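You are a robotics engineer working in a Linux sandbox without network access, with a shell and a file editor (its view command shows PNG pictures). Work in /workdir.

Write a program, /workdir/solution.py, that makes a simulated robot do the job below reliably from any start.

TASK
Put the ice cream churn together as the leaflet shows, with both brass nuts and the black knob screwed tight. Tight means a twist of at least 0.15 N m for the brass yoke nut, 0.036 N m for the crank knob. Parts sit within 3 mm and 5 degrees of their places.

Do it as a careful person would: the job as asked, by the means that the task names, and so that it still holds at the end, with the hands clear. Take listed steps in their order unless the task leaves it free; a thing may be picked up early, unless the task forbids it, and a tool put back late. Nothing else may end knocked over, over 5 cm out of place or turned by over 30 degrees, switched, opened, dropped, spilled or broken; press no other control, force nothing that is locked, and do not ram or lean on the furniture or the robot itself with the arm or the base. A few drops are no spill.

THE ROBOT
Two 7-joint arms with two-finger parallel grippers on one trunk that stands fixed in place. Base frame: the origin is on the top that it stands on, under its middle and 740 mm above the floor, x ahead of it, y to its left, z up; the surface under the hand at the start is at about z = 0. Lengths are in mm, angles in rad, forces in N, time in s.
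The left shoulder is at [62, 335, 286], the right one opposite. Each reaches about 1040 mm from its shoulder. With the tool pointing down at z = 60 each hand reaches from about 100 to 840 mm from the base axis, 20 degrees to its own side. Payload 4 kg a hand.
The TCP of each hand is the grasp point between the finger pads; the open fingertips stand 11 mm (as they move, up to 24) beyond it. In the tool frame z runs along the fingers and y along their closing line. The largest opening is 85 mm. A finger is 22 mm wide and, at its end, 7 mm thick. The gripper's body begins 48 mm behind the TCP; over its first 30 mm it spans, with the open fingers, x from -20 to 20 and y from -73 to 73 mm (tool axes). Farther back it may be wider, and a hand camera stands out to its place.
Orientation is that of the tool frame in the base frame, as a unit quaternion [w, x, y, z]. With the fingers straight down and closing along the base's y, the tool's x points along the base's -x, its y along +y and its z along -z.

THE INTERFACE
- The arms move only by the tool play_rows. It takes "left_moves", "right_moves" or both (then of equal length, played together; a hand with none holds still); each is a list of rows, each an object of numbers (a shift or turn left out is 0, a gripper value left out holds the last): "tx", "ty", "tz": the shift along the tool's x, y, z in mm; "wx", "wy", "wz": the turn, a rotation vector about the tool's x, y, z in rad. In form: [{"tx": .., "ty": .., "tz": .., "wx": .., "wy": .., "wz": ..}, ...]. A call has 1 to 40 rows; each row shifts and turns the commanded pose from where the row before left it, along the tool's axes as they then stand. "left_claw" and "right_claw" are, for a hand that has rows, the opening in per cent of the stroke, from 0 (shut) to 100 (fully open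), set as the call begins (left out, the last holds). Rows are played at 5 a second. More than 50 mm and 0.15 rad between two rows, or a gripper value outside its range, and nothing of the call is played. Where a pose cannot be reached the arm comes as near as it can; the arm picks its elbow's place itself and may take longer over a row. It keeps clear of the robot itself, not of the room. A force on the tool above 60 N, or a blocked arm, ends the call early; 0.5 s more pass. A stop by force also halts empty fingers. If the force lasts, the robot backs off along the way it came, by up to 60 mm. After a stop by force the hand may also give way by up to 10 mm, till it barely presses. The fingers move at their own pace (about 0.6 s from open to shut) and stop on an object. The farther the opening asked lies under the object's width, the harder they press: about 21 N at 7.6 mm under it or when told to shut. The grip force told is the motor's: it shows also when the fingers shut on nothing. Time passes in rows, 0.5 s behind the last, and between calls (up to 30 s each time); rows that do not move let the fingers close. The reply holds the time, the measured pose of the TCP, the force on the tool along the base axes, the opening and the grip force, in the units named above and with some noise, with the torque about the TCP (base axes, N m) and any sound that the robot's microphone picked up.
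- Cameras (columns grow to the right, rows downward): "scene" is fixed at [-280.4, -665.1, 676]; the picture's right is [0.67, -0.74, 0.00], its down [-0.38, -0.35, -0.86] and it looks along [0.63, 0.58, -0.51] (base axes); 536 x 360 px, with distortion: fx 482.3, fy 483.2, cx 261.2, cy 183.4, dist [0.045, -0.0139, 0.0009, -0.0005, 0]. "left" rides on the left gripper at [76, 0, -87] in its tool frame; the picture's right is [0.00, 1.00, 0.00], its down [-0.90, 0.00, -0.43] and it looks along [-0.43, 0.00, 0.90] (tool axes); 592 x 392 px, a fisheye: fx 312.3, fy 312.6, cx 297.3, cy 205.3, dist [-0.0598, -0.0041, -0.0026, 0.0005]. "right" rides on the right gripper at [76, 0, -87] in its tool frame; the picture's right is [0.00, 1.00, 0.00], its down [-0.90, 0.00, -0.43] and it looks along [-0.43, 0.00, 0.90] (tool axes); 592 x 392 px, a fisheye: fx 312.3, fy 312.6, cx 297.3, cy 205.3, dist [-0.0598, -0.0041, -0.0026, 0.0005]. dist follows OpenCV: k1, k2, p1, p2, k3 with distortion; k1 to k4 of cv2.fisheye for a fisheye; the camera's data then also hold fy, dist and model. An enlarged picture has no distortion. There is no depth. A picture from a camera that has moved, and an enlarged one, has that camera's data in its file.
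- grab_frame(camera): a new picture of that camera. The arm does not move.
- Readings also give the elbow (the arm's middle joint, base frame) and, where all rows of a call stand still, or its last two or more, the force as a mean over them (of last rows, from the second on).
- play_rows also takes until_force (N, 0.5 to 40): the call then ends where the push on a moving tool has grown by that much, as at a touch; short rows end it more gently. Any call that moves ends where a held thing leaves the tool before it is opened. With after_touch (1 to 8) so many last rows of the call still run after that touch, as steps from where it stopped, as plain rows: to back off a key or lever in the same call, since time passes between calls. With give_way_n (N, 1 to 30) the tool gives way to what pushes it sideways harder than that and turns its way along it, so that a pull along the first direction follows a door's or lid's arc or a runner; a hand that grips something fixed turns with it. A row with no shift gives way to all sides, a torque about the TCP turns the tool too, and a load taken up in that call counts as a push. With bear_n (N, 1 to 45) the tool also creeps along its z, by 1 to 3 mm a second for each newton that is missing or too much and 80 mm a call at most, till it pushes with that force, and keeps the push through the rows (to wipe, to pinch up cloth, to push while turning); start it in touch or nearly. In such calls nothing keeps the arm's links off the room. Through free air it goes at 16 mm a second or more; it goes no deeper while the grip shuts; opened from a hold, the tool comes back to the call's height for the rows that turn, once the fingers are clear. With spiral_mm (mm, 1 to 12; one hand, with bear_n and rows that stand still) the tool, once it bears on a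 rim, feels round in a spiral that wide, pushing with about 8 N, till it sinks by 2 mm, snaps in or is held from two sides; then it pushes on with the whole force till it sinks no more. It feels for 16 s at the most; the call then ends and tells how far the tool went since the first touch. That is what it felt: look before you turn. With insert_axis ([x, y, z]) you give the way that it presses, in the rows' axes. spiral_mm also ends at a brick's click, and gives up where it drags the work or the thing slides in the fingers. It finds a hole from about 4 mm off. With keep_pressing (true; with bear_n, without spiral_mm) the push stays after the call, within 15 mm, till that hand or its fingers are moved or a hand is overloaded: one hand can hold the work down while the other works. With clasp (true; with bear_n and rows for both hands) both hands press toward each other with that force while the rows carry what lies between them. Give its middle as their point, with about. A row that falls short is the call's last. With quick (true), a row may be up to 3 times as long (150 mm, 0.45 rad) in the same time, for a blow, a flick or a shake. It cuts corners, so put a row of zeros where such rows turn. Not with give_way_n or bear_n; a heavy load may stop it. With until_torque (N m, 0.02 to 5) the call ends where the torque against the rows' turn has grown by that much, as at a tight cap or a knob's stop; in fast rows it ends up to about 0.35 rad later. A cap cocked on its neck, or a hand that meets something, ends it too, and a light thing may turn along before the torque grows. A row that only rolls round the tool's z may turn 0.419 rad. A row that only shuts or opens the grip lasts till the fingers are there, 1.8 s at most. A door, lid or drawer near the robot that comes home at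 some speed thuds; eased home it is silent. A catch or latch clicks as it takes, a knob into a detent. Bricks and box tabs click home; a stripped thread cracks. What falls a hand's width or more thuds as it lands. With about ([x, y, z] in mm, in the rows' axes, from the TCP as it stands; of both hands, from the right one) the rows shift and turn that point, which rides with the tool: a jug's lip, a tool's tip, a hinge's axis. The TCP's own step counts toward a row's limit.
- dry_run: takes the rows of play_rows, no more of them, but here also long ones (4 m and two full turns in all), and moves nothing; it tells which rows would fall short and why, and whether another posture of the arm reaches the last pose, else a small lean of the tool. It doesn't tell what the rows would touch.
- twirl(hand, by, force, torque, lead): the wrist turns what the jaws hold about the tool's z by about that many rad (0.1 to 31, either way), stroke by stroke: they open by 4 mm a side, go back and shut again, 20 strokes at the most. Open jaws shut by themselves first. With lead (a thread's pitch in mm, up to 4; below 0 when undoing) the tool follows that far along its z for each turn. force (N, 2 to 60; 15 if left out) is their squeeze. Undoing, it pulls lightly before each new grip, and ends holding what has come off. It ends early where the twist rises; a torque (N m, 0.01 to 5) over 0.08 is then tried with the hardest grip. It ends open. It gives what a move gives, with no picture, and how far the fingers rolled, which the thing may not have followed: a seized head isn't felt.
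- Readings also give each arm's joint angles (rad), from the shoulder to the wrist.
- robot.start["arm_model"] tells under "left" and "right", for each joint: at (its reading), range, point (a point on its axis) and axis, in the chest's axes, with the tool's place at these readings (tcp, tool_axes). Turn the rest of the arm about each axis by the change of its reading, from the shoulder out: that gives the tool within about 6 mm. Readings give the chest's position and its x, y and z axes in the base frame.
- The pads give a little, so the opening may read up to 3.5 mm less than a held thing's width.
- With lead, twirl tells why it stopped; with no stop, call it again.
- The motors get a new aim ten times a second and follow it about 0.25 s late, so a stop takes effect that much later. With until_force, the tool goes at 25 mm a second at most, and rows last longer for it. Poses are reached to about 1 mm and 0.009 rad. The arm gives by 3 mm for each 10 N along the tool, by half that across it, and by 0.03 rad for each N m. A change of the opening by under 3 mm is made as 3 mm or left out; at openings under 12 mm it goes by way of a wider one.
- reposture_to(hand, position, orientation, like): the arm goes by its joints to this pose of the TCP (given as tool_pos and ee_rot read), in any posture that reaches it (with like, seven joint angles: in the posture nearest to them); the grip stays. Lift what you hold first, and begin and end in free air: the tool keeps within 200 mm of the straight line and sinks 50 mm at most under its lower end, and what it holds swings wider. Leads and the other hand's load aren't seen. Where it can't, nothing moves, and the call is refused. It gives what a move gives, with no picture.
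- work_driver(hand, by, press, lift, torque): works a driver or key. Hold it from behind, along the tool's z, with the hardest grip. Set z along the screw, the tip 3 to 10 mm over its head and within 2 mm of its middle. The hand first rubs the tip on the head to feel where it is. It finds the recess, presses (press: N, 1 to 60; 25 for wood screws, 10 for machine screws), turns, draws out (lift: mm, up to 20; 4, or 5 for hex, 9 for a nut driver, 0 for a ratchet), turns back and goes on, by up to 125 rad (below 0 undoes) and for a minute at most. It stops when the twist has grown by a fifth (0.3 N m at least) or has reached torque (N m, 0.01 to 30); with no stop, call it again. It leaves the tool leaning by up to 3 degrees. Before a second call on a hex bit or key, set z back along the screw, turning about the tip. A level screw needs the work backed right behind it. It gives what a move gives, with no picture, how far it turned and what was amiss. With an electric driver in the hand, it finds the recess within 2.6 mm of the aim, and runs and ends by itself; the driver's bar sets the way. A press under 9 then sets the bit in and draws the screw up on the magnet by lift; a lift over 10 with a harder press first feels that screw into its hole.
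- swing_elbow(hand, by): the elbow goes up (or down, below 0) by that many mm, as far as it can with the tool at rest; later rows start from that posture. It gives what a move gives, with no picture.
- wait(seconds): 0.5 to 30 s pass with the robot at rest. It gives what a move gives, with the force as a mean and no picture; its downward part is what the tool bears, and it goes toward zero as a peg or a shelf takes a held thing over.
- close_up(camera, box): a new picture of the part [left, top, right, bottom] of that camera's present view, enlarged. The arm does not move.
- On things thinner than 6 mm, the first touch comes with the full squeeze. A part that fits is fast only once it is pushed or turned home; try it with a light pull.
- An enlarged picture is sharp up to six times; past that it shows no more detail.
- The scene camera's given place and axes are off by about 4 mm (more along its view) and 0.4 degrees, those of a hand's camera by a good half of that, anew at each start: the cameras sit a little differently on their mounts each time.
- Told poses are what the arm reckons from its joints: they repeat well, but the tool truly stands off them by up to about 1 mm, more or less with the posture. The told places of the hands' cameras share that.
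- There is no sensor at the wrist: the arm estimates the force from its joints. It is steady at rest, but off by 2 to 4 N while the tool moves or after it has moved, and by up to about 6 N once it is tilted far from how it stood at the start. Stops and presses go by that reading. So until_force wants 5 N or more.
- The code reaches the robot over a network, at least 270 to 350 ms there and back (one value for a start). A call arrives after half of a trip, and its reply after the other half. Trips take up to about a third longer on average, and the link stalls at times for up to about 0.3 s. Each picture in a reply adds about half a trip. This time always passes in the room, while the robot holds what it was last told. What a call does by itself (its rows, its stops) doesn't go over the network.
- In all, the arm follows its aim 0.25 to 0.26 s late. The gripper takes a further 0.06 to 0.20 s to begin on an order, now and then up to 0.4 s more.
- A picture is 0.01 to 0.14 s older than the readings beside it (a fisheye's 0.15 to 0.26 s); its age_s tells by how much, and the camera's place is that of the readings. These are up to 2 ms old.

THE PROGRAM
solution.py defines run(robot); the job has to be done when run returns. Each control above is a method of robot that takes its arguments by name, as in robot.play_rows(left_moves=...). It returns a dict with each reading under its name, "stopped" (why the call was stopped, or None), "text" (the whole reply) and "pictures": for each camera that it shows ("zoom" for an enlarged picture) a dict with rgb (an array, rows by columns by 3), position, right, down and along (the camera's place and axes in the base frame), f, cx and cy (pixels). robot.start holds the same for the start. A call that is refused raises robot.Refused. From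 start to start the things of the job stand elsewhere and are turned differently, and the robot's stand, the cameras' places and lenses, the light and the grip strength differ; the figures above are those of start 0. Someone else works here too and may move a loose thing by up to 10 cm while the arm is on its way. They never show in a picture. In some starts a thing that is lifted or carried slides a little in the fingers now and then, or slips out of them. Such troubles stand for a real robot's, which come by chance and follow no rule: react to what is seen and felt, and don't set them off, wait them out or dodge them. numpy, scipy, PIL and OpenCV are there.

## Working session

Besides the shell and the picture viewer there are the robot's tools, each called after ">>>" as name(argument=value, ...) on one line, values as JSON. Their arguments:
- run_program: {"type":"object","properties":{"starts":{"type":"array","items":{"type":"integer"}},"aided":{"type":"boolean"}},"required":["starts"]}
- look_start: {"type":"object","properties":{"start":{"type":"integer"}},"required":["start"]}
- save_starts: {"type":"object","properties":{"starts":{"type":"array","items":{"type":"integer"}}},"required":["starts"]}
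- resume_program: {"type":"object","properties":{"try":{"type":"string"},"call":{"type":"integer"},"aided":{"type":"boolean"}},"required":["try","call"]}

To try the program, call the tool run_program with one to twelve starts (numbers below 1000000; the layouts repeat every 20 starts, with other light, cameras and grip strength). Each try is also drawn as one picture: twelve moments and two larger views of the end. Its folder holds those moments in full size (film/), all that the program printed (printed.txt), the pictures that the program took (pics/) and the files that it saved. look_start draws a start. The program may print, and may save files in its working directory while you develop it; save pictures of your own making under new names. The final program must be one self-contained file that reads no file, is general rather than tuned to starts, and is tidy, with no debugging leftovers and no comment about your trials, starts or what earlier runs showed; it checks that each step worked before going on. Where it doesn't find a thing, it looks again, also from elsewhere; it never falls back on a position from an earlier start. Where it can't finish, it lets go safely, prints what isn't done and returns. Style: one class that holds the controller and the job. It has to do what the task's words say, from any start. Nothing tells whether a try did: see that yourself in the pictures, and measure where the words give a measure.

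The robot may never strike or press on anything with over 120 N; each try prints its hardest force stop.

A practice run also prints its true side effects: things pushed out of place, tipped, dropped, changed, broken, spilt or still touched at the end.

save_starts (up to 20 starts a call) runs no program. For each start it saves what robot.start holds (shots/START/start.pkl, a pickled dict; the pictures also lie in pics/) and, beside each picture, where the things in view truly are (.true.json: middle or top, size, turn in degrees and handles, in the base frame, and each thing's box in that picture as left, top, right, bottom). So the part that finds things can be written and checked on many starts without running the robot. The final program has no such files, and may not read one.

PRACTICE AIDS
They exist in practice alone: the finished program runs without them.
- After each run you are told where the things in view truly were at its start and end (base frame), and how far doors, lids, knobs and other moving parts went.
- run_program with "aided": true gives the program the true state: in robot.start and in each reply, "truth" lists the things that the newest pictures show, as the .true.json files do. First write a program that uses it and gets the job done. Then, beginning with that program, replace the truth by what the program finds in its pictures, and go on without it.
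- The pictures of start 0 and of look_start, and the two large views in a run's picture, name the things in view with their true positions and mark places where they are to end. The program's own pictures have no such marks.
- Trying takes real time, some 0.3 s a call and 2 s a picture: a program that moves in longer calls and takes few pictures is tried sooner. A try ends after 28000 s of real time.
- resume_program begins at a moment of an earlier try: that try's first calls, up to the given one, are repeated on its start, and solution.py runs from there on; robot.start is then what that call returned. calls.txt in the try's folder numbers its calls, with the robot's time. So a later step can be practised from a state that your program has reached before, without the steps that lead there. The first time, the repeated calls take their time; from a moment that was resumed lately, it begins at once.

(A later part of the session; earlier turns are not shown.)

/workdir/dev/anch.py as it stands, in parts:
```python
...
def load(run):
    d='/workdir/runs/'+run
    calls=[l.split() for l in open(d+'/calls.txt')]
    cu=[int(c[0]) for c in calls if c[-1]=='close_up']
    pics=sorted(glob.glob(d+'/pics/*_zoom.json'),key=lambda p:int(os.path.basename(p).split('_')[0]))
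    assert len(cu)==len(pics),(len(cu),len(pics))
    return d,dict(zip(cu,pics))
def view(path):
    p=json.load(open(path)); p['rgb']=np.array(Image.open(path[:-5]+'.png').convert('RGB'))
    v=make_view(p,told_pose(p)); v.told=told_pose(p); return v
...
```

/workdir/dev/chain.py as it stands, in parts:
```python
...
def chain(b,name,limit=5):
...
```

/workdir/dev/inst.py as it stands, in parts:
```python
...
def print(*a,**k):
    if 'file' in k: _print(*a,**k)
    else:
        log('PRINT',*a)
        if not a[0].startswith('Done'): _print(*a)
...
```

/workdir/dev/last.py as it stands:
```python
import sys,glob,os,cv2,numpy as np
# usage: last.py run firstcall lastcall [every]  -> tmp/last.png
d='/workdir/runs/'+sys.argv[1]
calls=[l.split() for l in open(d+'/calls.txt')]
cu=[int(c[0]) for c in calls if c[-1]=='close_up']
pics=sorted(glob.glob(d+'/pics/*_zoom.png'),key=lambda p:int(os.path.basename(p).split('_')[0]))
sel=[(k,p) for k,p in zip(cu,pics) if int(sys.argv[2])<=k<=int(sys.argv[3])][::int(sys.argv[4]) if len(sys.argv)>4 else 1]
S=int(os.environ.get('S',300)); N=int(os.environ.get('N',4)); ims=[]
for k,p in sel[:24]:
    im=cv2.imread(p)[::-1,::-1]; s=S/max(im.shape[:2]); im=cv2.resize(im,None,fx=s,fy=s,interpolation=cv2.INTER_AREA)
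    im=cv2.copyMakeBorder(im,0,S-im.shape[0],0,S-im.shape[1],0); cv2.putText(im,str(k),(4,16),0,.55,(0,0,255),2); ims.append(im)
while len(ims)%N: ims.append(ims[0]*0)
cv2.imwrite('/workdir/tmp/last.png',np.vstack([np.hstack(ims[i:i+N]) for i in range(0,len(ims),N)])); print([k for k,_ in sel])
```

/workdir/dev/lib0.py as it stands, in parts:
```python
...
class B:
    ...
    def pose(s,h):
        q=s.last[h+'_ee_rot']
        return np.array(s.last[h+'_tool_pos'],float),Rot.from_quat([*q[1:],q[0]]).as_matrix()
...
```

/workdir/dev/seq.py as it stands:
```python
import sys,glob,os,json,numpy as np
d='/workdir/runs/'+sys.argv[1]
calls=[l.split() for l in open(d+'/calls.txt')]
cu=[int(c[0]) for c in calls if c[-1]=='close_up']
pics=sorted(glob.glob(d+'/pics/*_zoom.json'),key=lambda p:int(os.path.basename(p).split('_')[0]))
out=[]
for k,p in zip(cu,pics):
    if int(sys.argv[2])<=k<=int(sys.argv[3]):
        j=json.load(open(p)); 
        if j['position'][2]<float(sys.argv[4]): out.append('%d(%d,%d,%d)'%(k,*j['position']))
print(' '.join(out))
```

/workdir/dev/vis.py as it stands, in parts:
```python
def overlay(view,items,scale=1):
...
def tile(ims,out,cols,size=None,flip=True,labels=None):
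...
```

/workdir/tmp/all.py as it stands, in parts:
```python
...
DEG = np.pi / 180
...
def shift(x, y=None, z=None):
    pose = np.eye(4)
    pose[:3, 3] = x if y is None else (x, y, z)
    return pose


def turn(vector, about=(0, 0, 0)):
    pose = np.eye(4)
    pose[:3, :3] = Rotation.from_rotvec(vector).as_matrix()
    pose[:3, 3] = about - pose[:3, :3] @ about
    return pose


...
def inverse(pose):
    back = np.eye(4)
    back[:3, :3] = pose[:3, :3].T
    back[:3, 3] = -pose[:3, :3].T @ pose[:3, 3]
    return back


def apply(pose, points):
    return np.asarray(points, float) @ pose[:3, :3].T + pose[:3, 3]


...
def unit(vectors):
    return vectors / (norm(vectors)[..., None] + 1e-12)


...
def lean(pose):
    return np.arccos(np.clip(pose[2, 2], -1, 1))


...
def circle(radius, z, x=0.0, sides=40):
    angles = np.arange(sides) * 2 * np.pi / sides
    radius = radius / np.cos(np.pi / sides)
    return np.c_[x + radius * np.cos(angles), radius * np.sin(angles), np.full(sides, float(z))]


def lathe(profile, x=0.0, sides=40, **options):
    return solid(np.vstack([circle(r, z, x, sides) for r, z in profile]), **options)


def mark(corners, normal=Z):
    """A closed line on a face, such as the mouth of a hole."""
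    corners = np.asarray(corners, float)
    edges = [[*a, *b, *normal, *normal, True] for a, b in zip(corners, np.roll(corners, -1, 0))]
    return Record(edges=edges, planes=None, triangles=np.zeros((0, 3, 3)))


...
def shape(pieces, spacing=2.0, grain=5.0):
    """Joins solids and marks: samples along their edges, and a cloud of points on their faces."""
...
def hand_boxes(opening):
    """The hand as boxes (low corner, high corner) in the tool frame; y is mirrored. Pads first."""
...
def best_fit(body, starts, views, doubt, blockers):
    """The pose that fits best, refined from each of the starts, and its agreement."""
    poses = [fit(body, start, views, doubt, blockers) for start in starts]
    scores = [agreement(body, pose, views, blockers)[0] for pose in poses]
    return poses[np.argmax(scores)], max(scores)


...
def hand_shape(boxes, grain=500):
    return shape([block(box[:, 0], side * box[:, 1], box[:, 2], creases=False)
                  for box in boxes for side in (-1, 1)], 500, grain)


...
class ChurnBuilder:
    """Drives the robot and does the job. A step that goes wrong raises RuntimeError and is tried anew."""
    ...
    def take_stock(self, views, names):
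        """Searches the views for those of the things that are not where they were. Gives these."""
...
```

View /workdir/tmp/last.png

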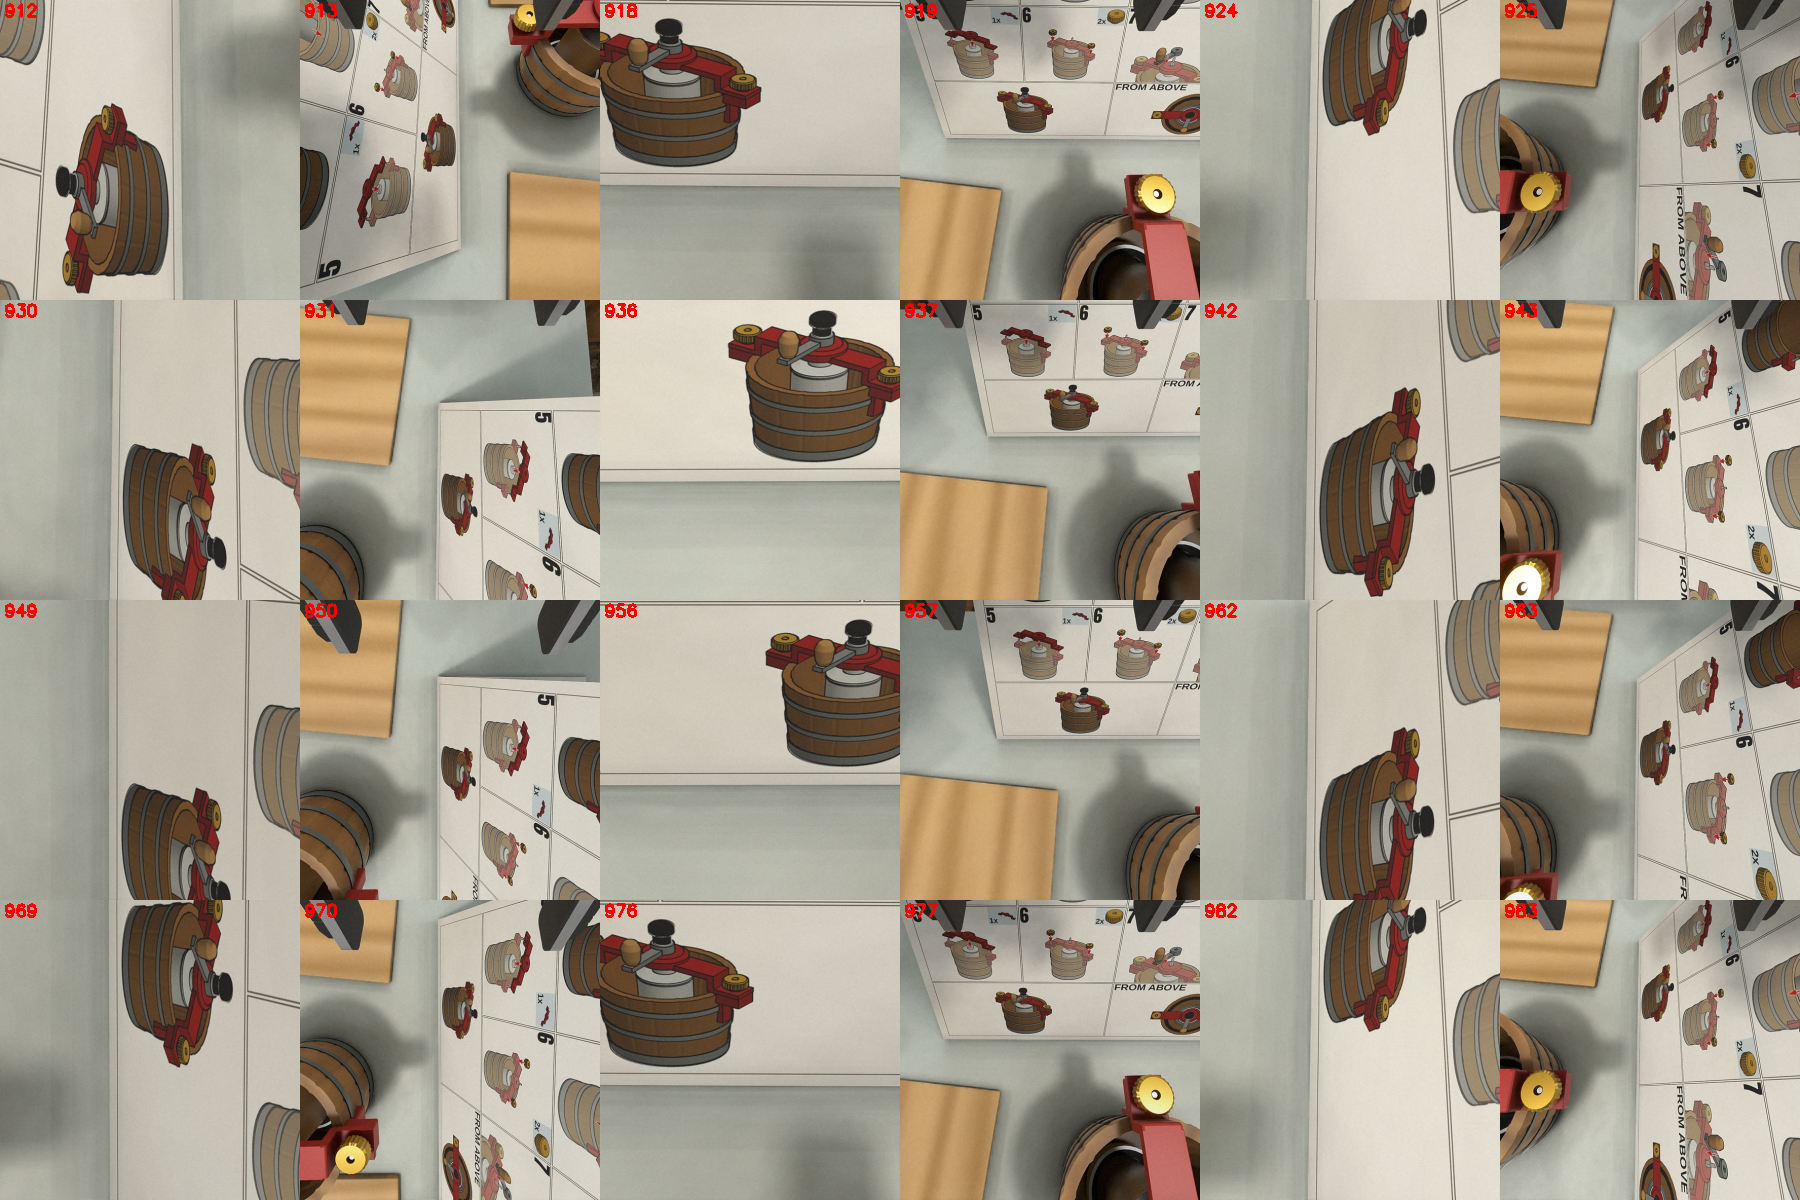

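```bash
cd /workdir; cat > dev/resurvey.py <<'EOF'
exec(open('/workdir/dev/anch.py').read().split("def study")[0])
exec(open('/workdir/dev/vis.py').read())
import time
class R: pass
def builder(s):
    r=R(); r.start=pickle.load(open(f'/workdir/shots/{s%20}/start.pkl','rb')); return ChurnBuilder(r)
def surveys(run):
    d,pics=load(run); out=[]; cur=[]; ks=sorted(pics)
    for k in ks:
        j=json.load(open(pics[k]))
        if abs(j['position'][2]-448)<4: cur.append(k)
        elif cur: out.append(cur); cur=[]
    if cur: out.append(cur)
    return pics,out
def views_of(b,pics,ks):
    vs=[]
    for k in ks:
        v=view(pics[k]); tool=v.told@inverse(b.cameras['left'].mount)
        v.blockers=[(hand_shape(hand_boxes(85)[:5]),tool,0.5)]; vs.append(v)
    return vs
EOF
cat > tmp/p4.py <<'EOF'
exec(open('/workdir/dev/resurvey.py').read())
pics,S=surveys('041_start107'); print(S)
b=builder(107); vs=views_of(b,pics,S[0]); b.take_stock(vs,list(b.things))
for n,t in b.things.items(): print(n,None if t.pose is None else t.pose[:3,3])
pickle.dump({n:t.pose for n,t in b.things.items()},open('tmp/p107.pkl','wb'))
EOF
python3 tmp/p4.py; cat dev/vis.py
```

```text
def overlay(view,items,scale=1):
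    im=np.clip(view.image[:,:,::-1],0,255).astype(np.uint8).copy()
    if scale!=1: im=cv2.resize(im,None,fx=scale,fy=scale,interpolation=cv2.INTER_CUBIC)
    for body,pose,bl in items:
        idx=visible_edges(body,pose,view,bl)
        if not len(idx): continue
        f=match_edges(body,pose,view,idx,0.3); ok=f.clear*np.exp(-.5*(f.gap/np.maximum(.3,f.pixel))**2)
        for (u,v),o in zip((project(view,f.points)+.5)*scale-.5,ok):
            cv2.circle(im,(int(u*8),int(v*8)),9,(0,255,0) if o>.4 else (255,0,255),-1,cv2.LINE_AA,3)
    return im
def tile(ims,out,cols,size=None,flip=True,labels=None):
    o=[]
    for k,im in enumerate(ims):
        if flip: im=im[::-1,::-1].copy()
        if size: s=size/max(im.shape[:2]); im=cv2.resize(im,None,fx=s,fy=s,interpolation=cv2.INTER_AREA)
        if labels: cv2.putText(im,str(labels[k]),(4,16),0,.5,(255,0,0),2)
        o.append(im)
    H=max(i.shape[0] for i in o); W=max(i.shape[1] for i in o)
    o=[cv2.copyMakeBorder(i,0,H-i.shape[0],0,W-i.shape[1],0) for i in o]
    while len(o)%cols: o.append(o[0]*0)
    cv2.imwrite(out,np.vstack([np.hstack(o[i:i+cols]) for i in range(0,len(o),cols)]))
def load(f):
    d=pickle.load(open(f,'rb')); p=dict(d['p']); p['rgb']=cv2.imdecode(p['rgb'],1)
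    hs=shape([block((a[0],b[0]),(s*a[1],s*b[1]),(a[2],b[2]),creases=False) for a,b in hand_boxes(d['opening'])[:5] for s in (-1,1)],50,500)
    v=make_view(p,told_pose(p)@d['offset'],[(hs,d['tool'],.5)]); v.told=told_pose(p); v.hand=d['hand']; v.tool=d['tool']; v.truth=d.get('truth'); v.raw=p['rgb']; v.d=d
    return vTraceback (most recent call last):
  File "/workdir/tmp/p4.py", line 2, in <module>
    pics,S=surveys('041_start107'); print(S)
           ~~~~~~~^^^^^^^^^^^^^^^^
  File "<string>", line 8, in surveys
  File "<string>", line 23, in load
FileNotFoundError: [Errno 2] No such file or directory: '041_start107'
```

```bash
cd /workdir; sed -i "s#^exec(open('/workdir/dev/vis.py').read())#exec(open('/workdir/dev/vis.py').read().split('def load')[0])#" dev/resurvey.py; python3 tmp/p4.py
```

```text
[[11, 16, 21, 26, 31, 36, 41, 49, 54, 59, 64, 69], [808, 813, 818, 823, 828, 833, 838, 846, 851, 856, 861, 866]]
pail [368.83  54.63   0.  ]
leaflet [522.46  57.75   0.07]
basket [474.85 538.01  -0.67]
first board [ 358.77 -173.01    0.29]
second board [356.06 298.56  -0.63]
yoke [ 403.57 -269.49    7.8 ]
can [ 546.2  -138.86   36.07]
dasher None
cover [369.15  54.45  30.4 ]
crank [ 495.13 -153.35   10.56]
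knob [316.64 -89.21  10.57]
first nut [ 380.09 -179.69   11.68]
second nut [271.33 241.71  13.37]
```

```bash
cd /workdir; cat > tmp/p4.py <<'EOF'
exec(open('/workdir/dev/resurvey.py').read())
pics,S=surveys('041_start107')
b=builder(107); P=pickle.load(open('tmp/p107.pkl','rb'))
ims=[]
for ks in (S[0][1:7]+S[0][8:10],S[1][1:5]):
    for v in views_of(b,pics,ks):
        ims.append(overlay(v,[(b.things[n].body,p,[]) for n,p in P.items() if p is not None and b.things[n].grips] if ks[0]<100 else []))
tile(ims,'tmp/last.png',4,450)
EOF
python3 tmp/p4.py
```

```text
(no output)
```

View /workdir/tmp/last.png

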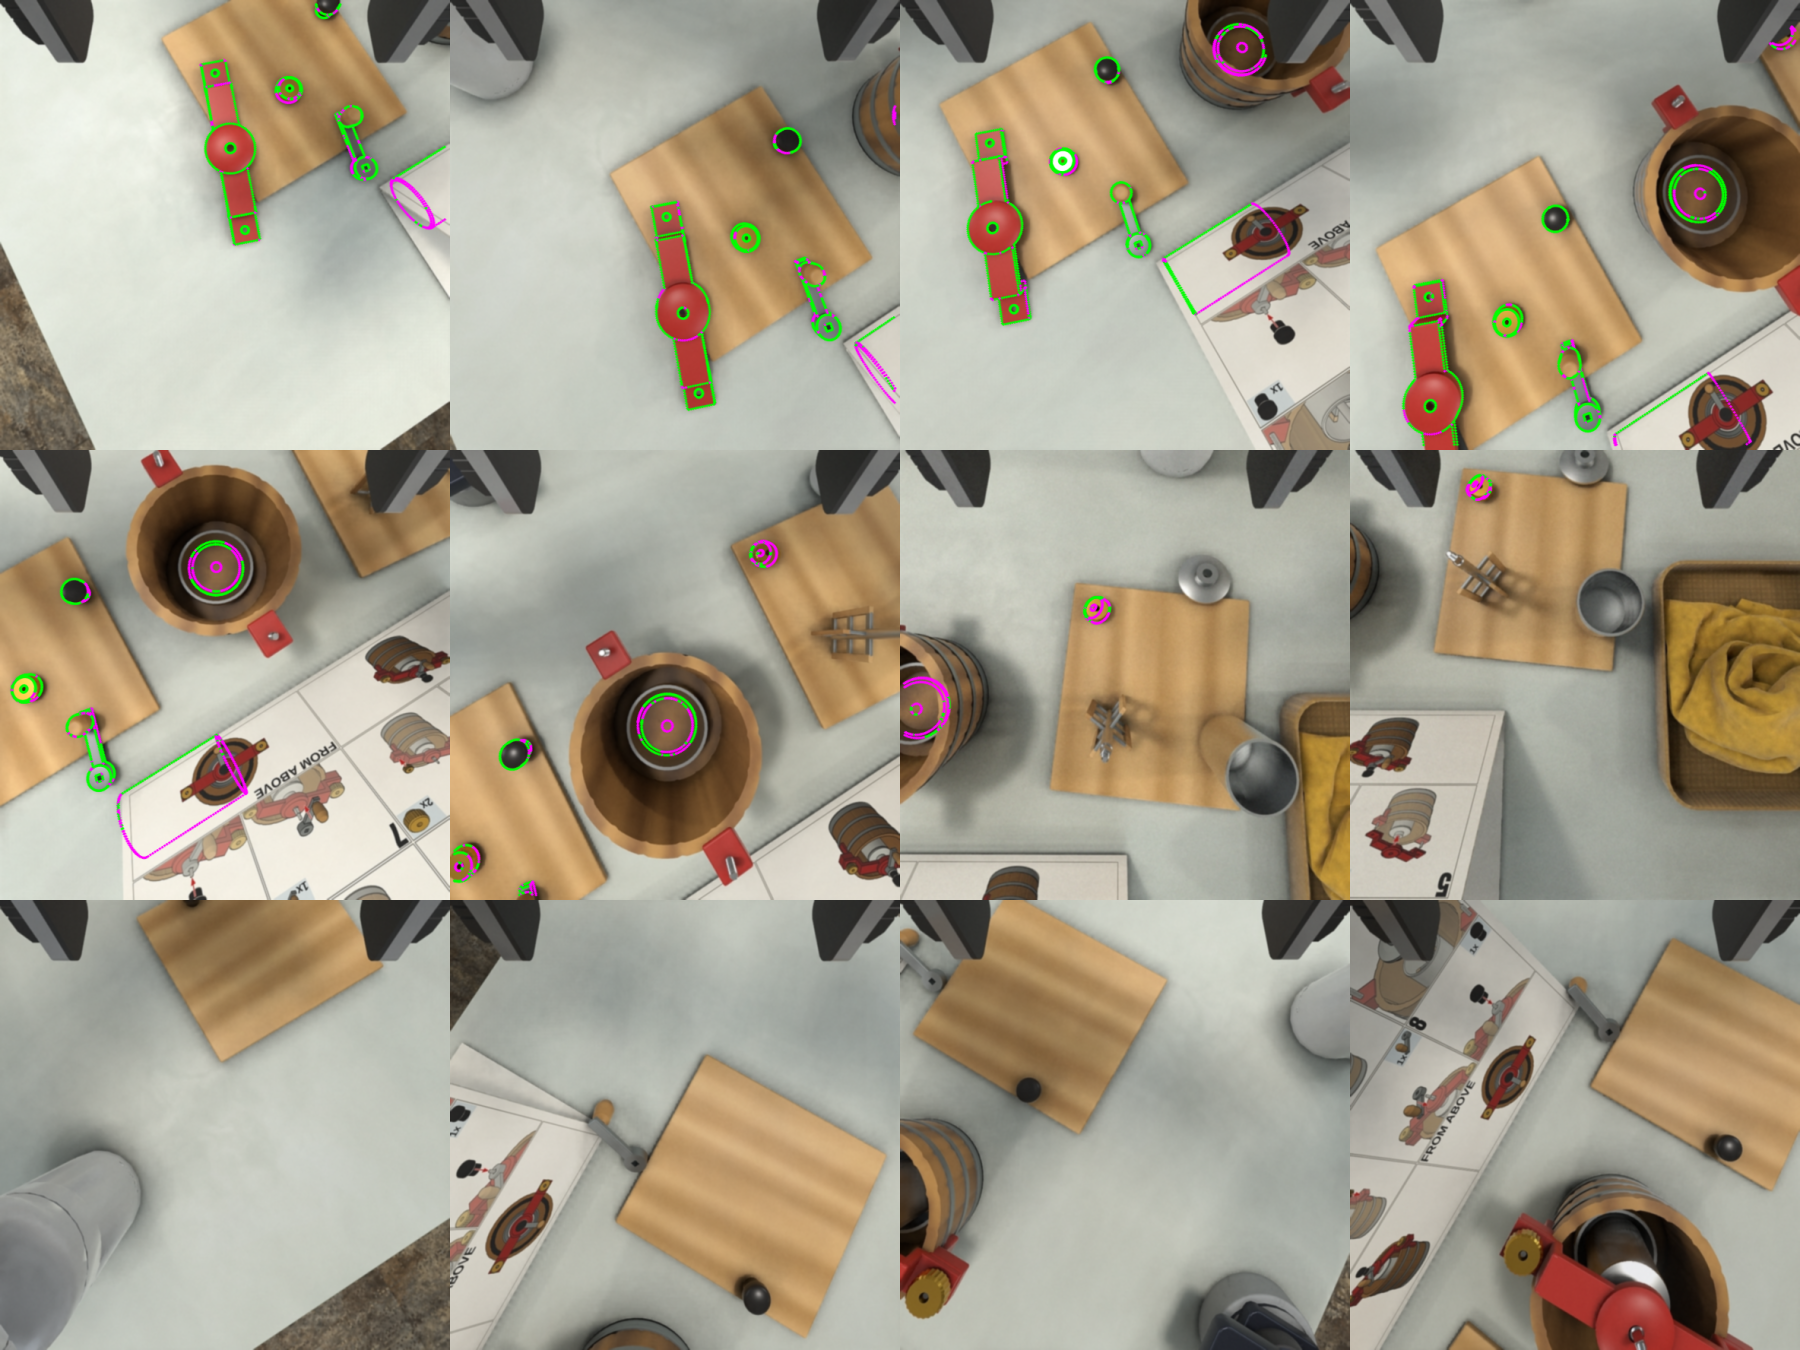

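```bash
cd /workdir; cat runs/041_start100/printed.txt | tail -9; awk '$1>560' runs/041_start100/calls.txt | awk '{print $1,$NF}' | grep -n "twirl\|close_up" | awk '{print $1 substr($2,1,1)}' | cut -d: -f2 | tr '\n' ' '; python3 dev/seq.py 041_start100 560 1900 300
```

```text
Done: mount the cover.
Done: mount the yoke.
Done: tighten the first nut.
Setback: the second nut slipped out of the fingers.
Setback: the second nut does not come tight.
Setback: the second nut does not come tight.
Setback: the second nut does not come tight.
Setback: the second nut does not come tight.
Not done: tighten the second nut; tighten the first nut; mount the crank; tighten the knob; set the crank across the yoke.
564c 565c 570c 571c 576c 577c 582c 583c 588c 589c 599c 611c 616c 621c 626c 631c 636c 641c 649c 654c 659c 664c 669c 674c 675c 680c 681c 686c 687c 693c 704c 707c 710c 723c 724c 729c 730c 735c 736c 741t 743t 745t 747t 749t 751t 753t 781c 782c 787c 788c 793c 794c 799t 801t 803t 805t 807t 809t 811t 840c 841c 846c 847c 852c 853c 858t 860t 862t 864t 866t 868t 870t 899c 900c 905c 906c 911c 912c 917t 919t 921t 923t 925t 927t 929t 941c 942c 947c 948c 953c 954c 959t 961t 963t 965t 967t 969t 971t 1003c 1004c 1009c 1010c 1015c 1016c 1021t 1023t 1025t 1027t 1029t 1031t 1033t 1065c 1066c 1071c 1072c 1077c 1078c 1083t 1085t 1087t 1089t 1091t 1093t 1095t 1127c 1128c 1133c 1134c 1139c 1140c 1145t 1147t 1149t 1151t 1153t 1155t 1157t 1166c 1167c 1172c 1173c 1178c 1179c 1184t 1186t 1188t 1190t 1192t 1194t 1196t 1224c 1225c 1230c 1231c 1236c 1237c 1242t 1244t 1246t 1248t 1250t 1252t 1254t 1282c 1283c 1288c 1289c 1294c 1295c 1300t 1302t 1304t 1306t 1308t 1310t 1312t 1341c 1342c 1347c 1348c 1353c 1354c 1359t 1361t 1363t 1365t 1367t 1369t 1371t 1383c 1384c 1389c 1390c 1395c 1396c 1401t 1403t 1405t 1407t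 1409t 1411t 1413t 1442c 1443c 1448c 1449c 1454c 1455c 1460t 1462t 1464t 1466t 1468t 1470t 1472t 1501c 1502c 1507c 1508c 1513c 1514c 1519t 1521t 1523t 1525t 1527t 1529t 1531t 1560c 1561c 1566c 1567c 1572c 1573c 1578t 1580t 1582t 1584t 1586t 1588t 1590t 599(321,128,157) 693(382,158,96) 704(501,-10,229) 707(470,73,229) 710(485,29,228)
```

```bash
cd /workdir; S=360 N=5 python3 dev/last.py 041_start100 674 736
```

```text
[674, 675, 680, 681, 686, 687, 693, 704, 707, 710, 723, 724, 729, 730, 735, 736]
```

View /workdir/tmp/last.png

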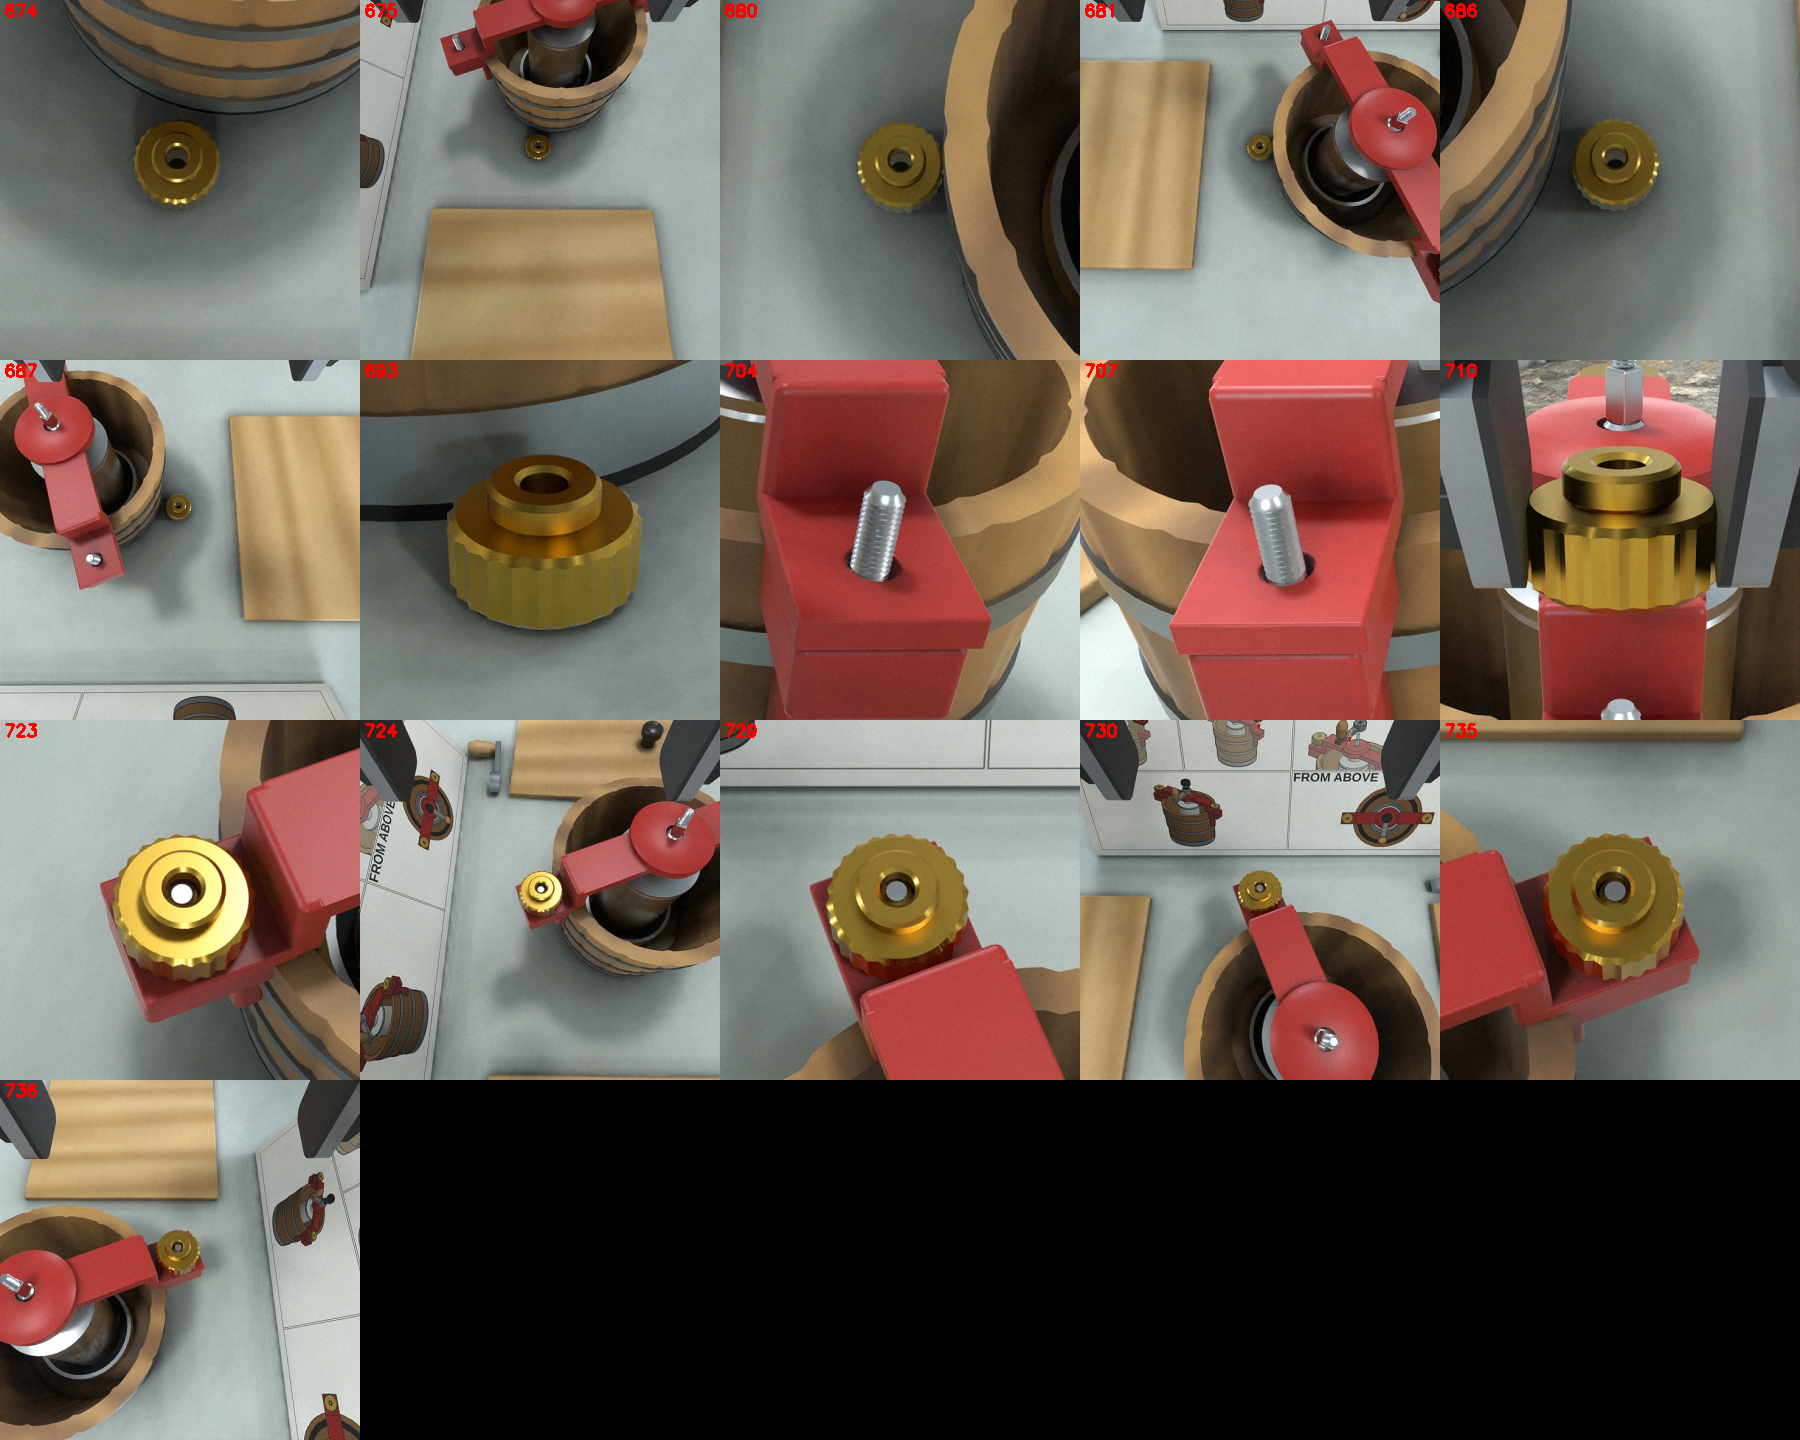

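```bash
cd /workdir
cat > tmp/p5.py <<'EOF'
exec(open('/workdir/dev/resurvey.py').read())
d,pics=load('041_start100')
b=builder(100); body=b.things['first nut'].body
def nut2():
    return shape([lathe([(12, 4.4), (13.7, 6.3), (13.7, 14.2), (12, 17)], creases=False),
                  lathe([(7.4, 0), (7.4, 4.4)], sides=24), mark(circle(12, 17)), mark(circle(12.6, 4.4),-Z),
                  mark(circle(3.35, 17, sides=24)), mark(circle(3.35, 0, sides=24), -Z)], 1.5, 3.0)
def centre(vs):
    A=np.zeros((3,3)); r=np.zeros(3)
    for v in vs:
        h,w=v.image.shape[:2]; dd=v.pose[:3,:3]@unit(np.r_[((np.array([w,h])-1)/2-v.middle)/v.focal,1]); M=np.eye(3)-np.outer(dd,dd); A+=M; r+=M@v.pose[:3,3]
    return np.linalg.solve(A,r)
ims=[]
for ks in ((674,680,686),(723,729,735),(564,570,576)):
    vs=views_of(b,pics,ks); c=centre(vs); print(c)
    for bd in (body,nut2()):
      for tilt in (0,180):
        t0=time.time()
        p,s=best_fit(bd,[shift(c+Z*dz)@turn(X*tilt*DEG)@shift(-bd.centre) for dz in (-4,0,4)],vs,(.15,.15,.15,4,4,4),[])
        print(ks,tilt,'%.2f'%s,apply(p,bd.centre),'%.0f'%(lean(p)/DEG),'%.2f s'%((time.time()-t0)/3))
        if bd is not body: ims+=[overlay(v,[(bd,p,[])]) for v in vs]
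tile(ims,'tmp/last.png',6,300)
EOF
python3 tmp/p5.py
```

```text
[314.94  42.23   0.69]
(674, 680, 686) 0 0.31 [316.51  42.45   9.5 ] 5 0.05 s
(674, 680, 686) 180 0.25 [314.94  41.68   2.4 ] 175 0.05 s
(674, 680, 686) 0 0.31 [316.51  42.45   9.5 ] 5 0.05 s
(674, 680, 686) 180 0.27 [315.01  41.67   6.09] 175 0.06 s
[376.89 -10.48 149.43]
(723, 729, 735) 0 0.43 [376.49 -10.21 144.07] 1 0.06 s
(723, 729, 735) 180 0.47 [376.44 -10.14 147.58] 177 0.06 s
(723, 729, 735) 0 0.43 [376.49 -10.21 144.07] 1 0.06 s
(723, 729, 735) 180 0.46 [376.45 -10.16 147.86] 178 0.08 s
[ 259.4    27.15 -141.18]
(564, 570, 576) 0 0.16 [ 258.87   25.61 -144.66] 6 0.02 s
(564, 570, 576) 180 0.16 [ 258.39   24.93 -139.85] 176 0.02 s
(564, 570, 576) 0 0.16 [ 258.87   25.61 -144.66] 6 0.02 s
(564, 570, 576) 180 0.15 [ 259.03   26.31 -141.24] 167 0.03 s
```

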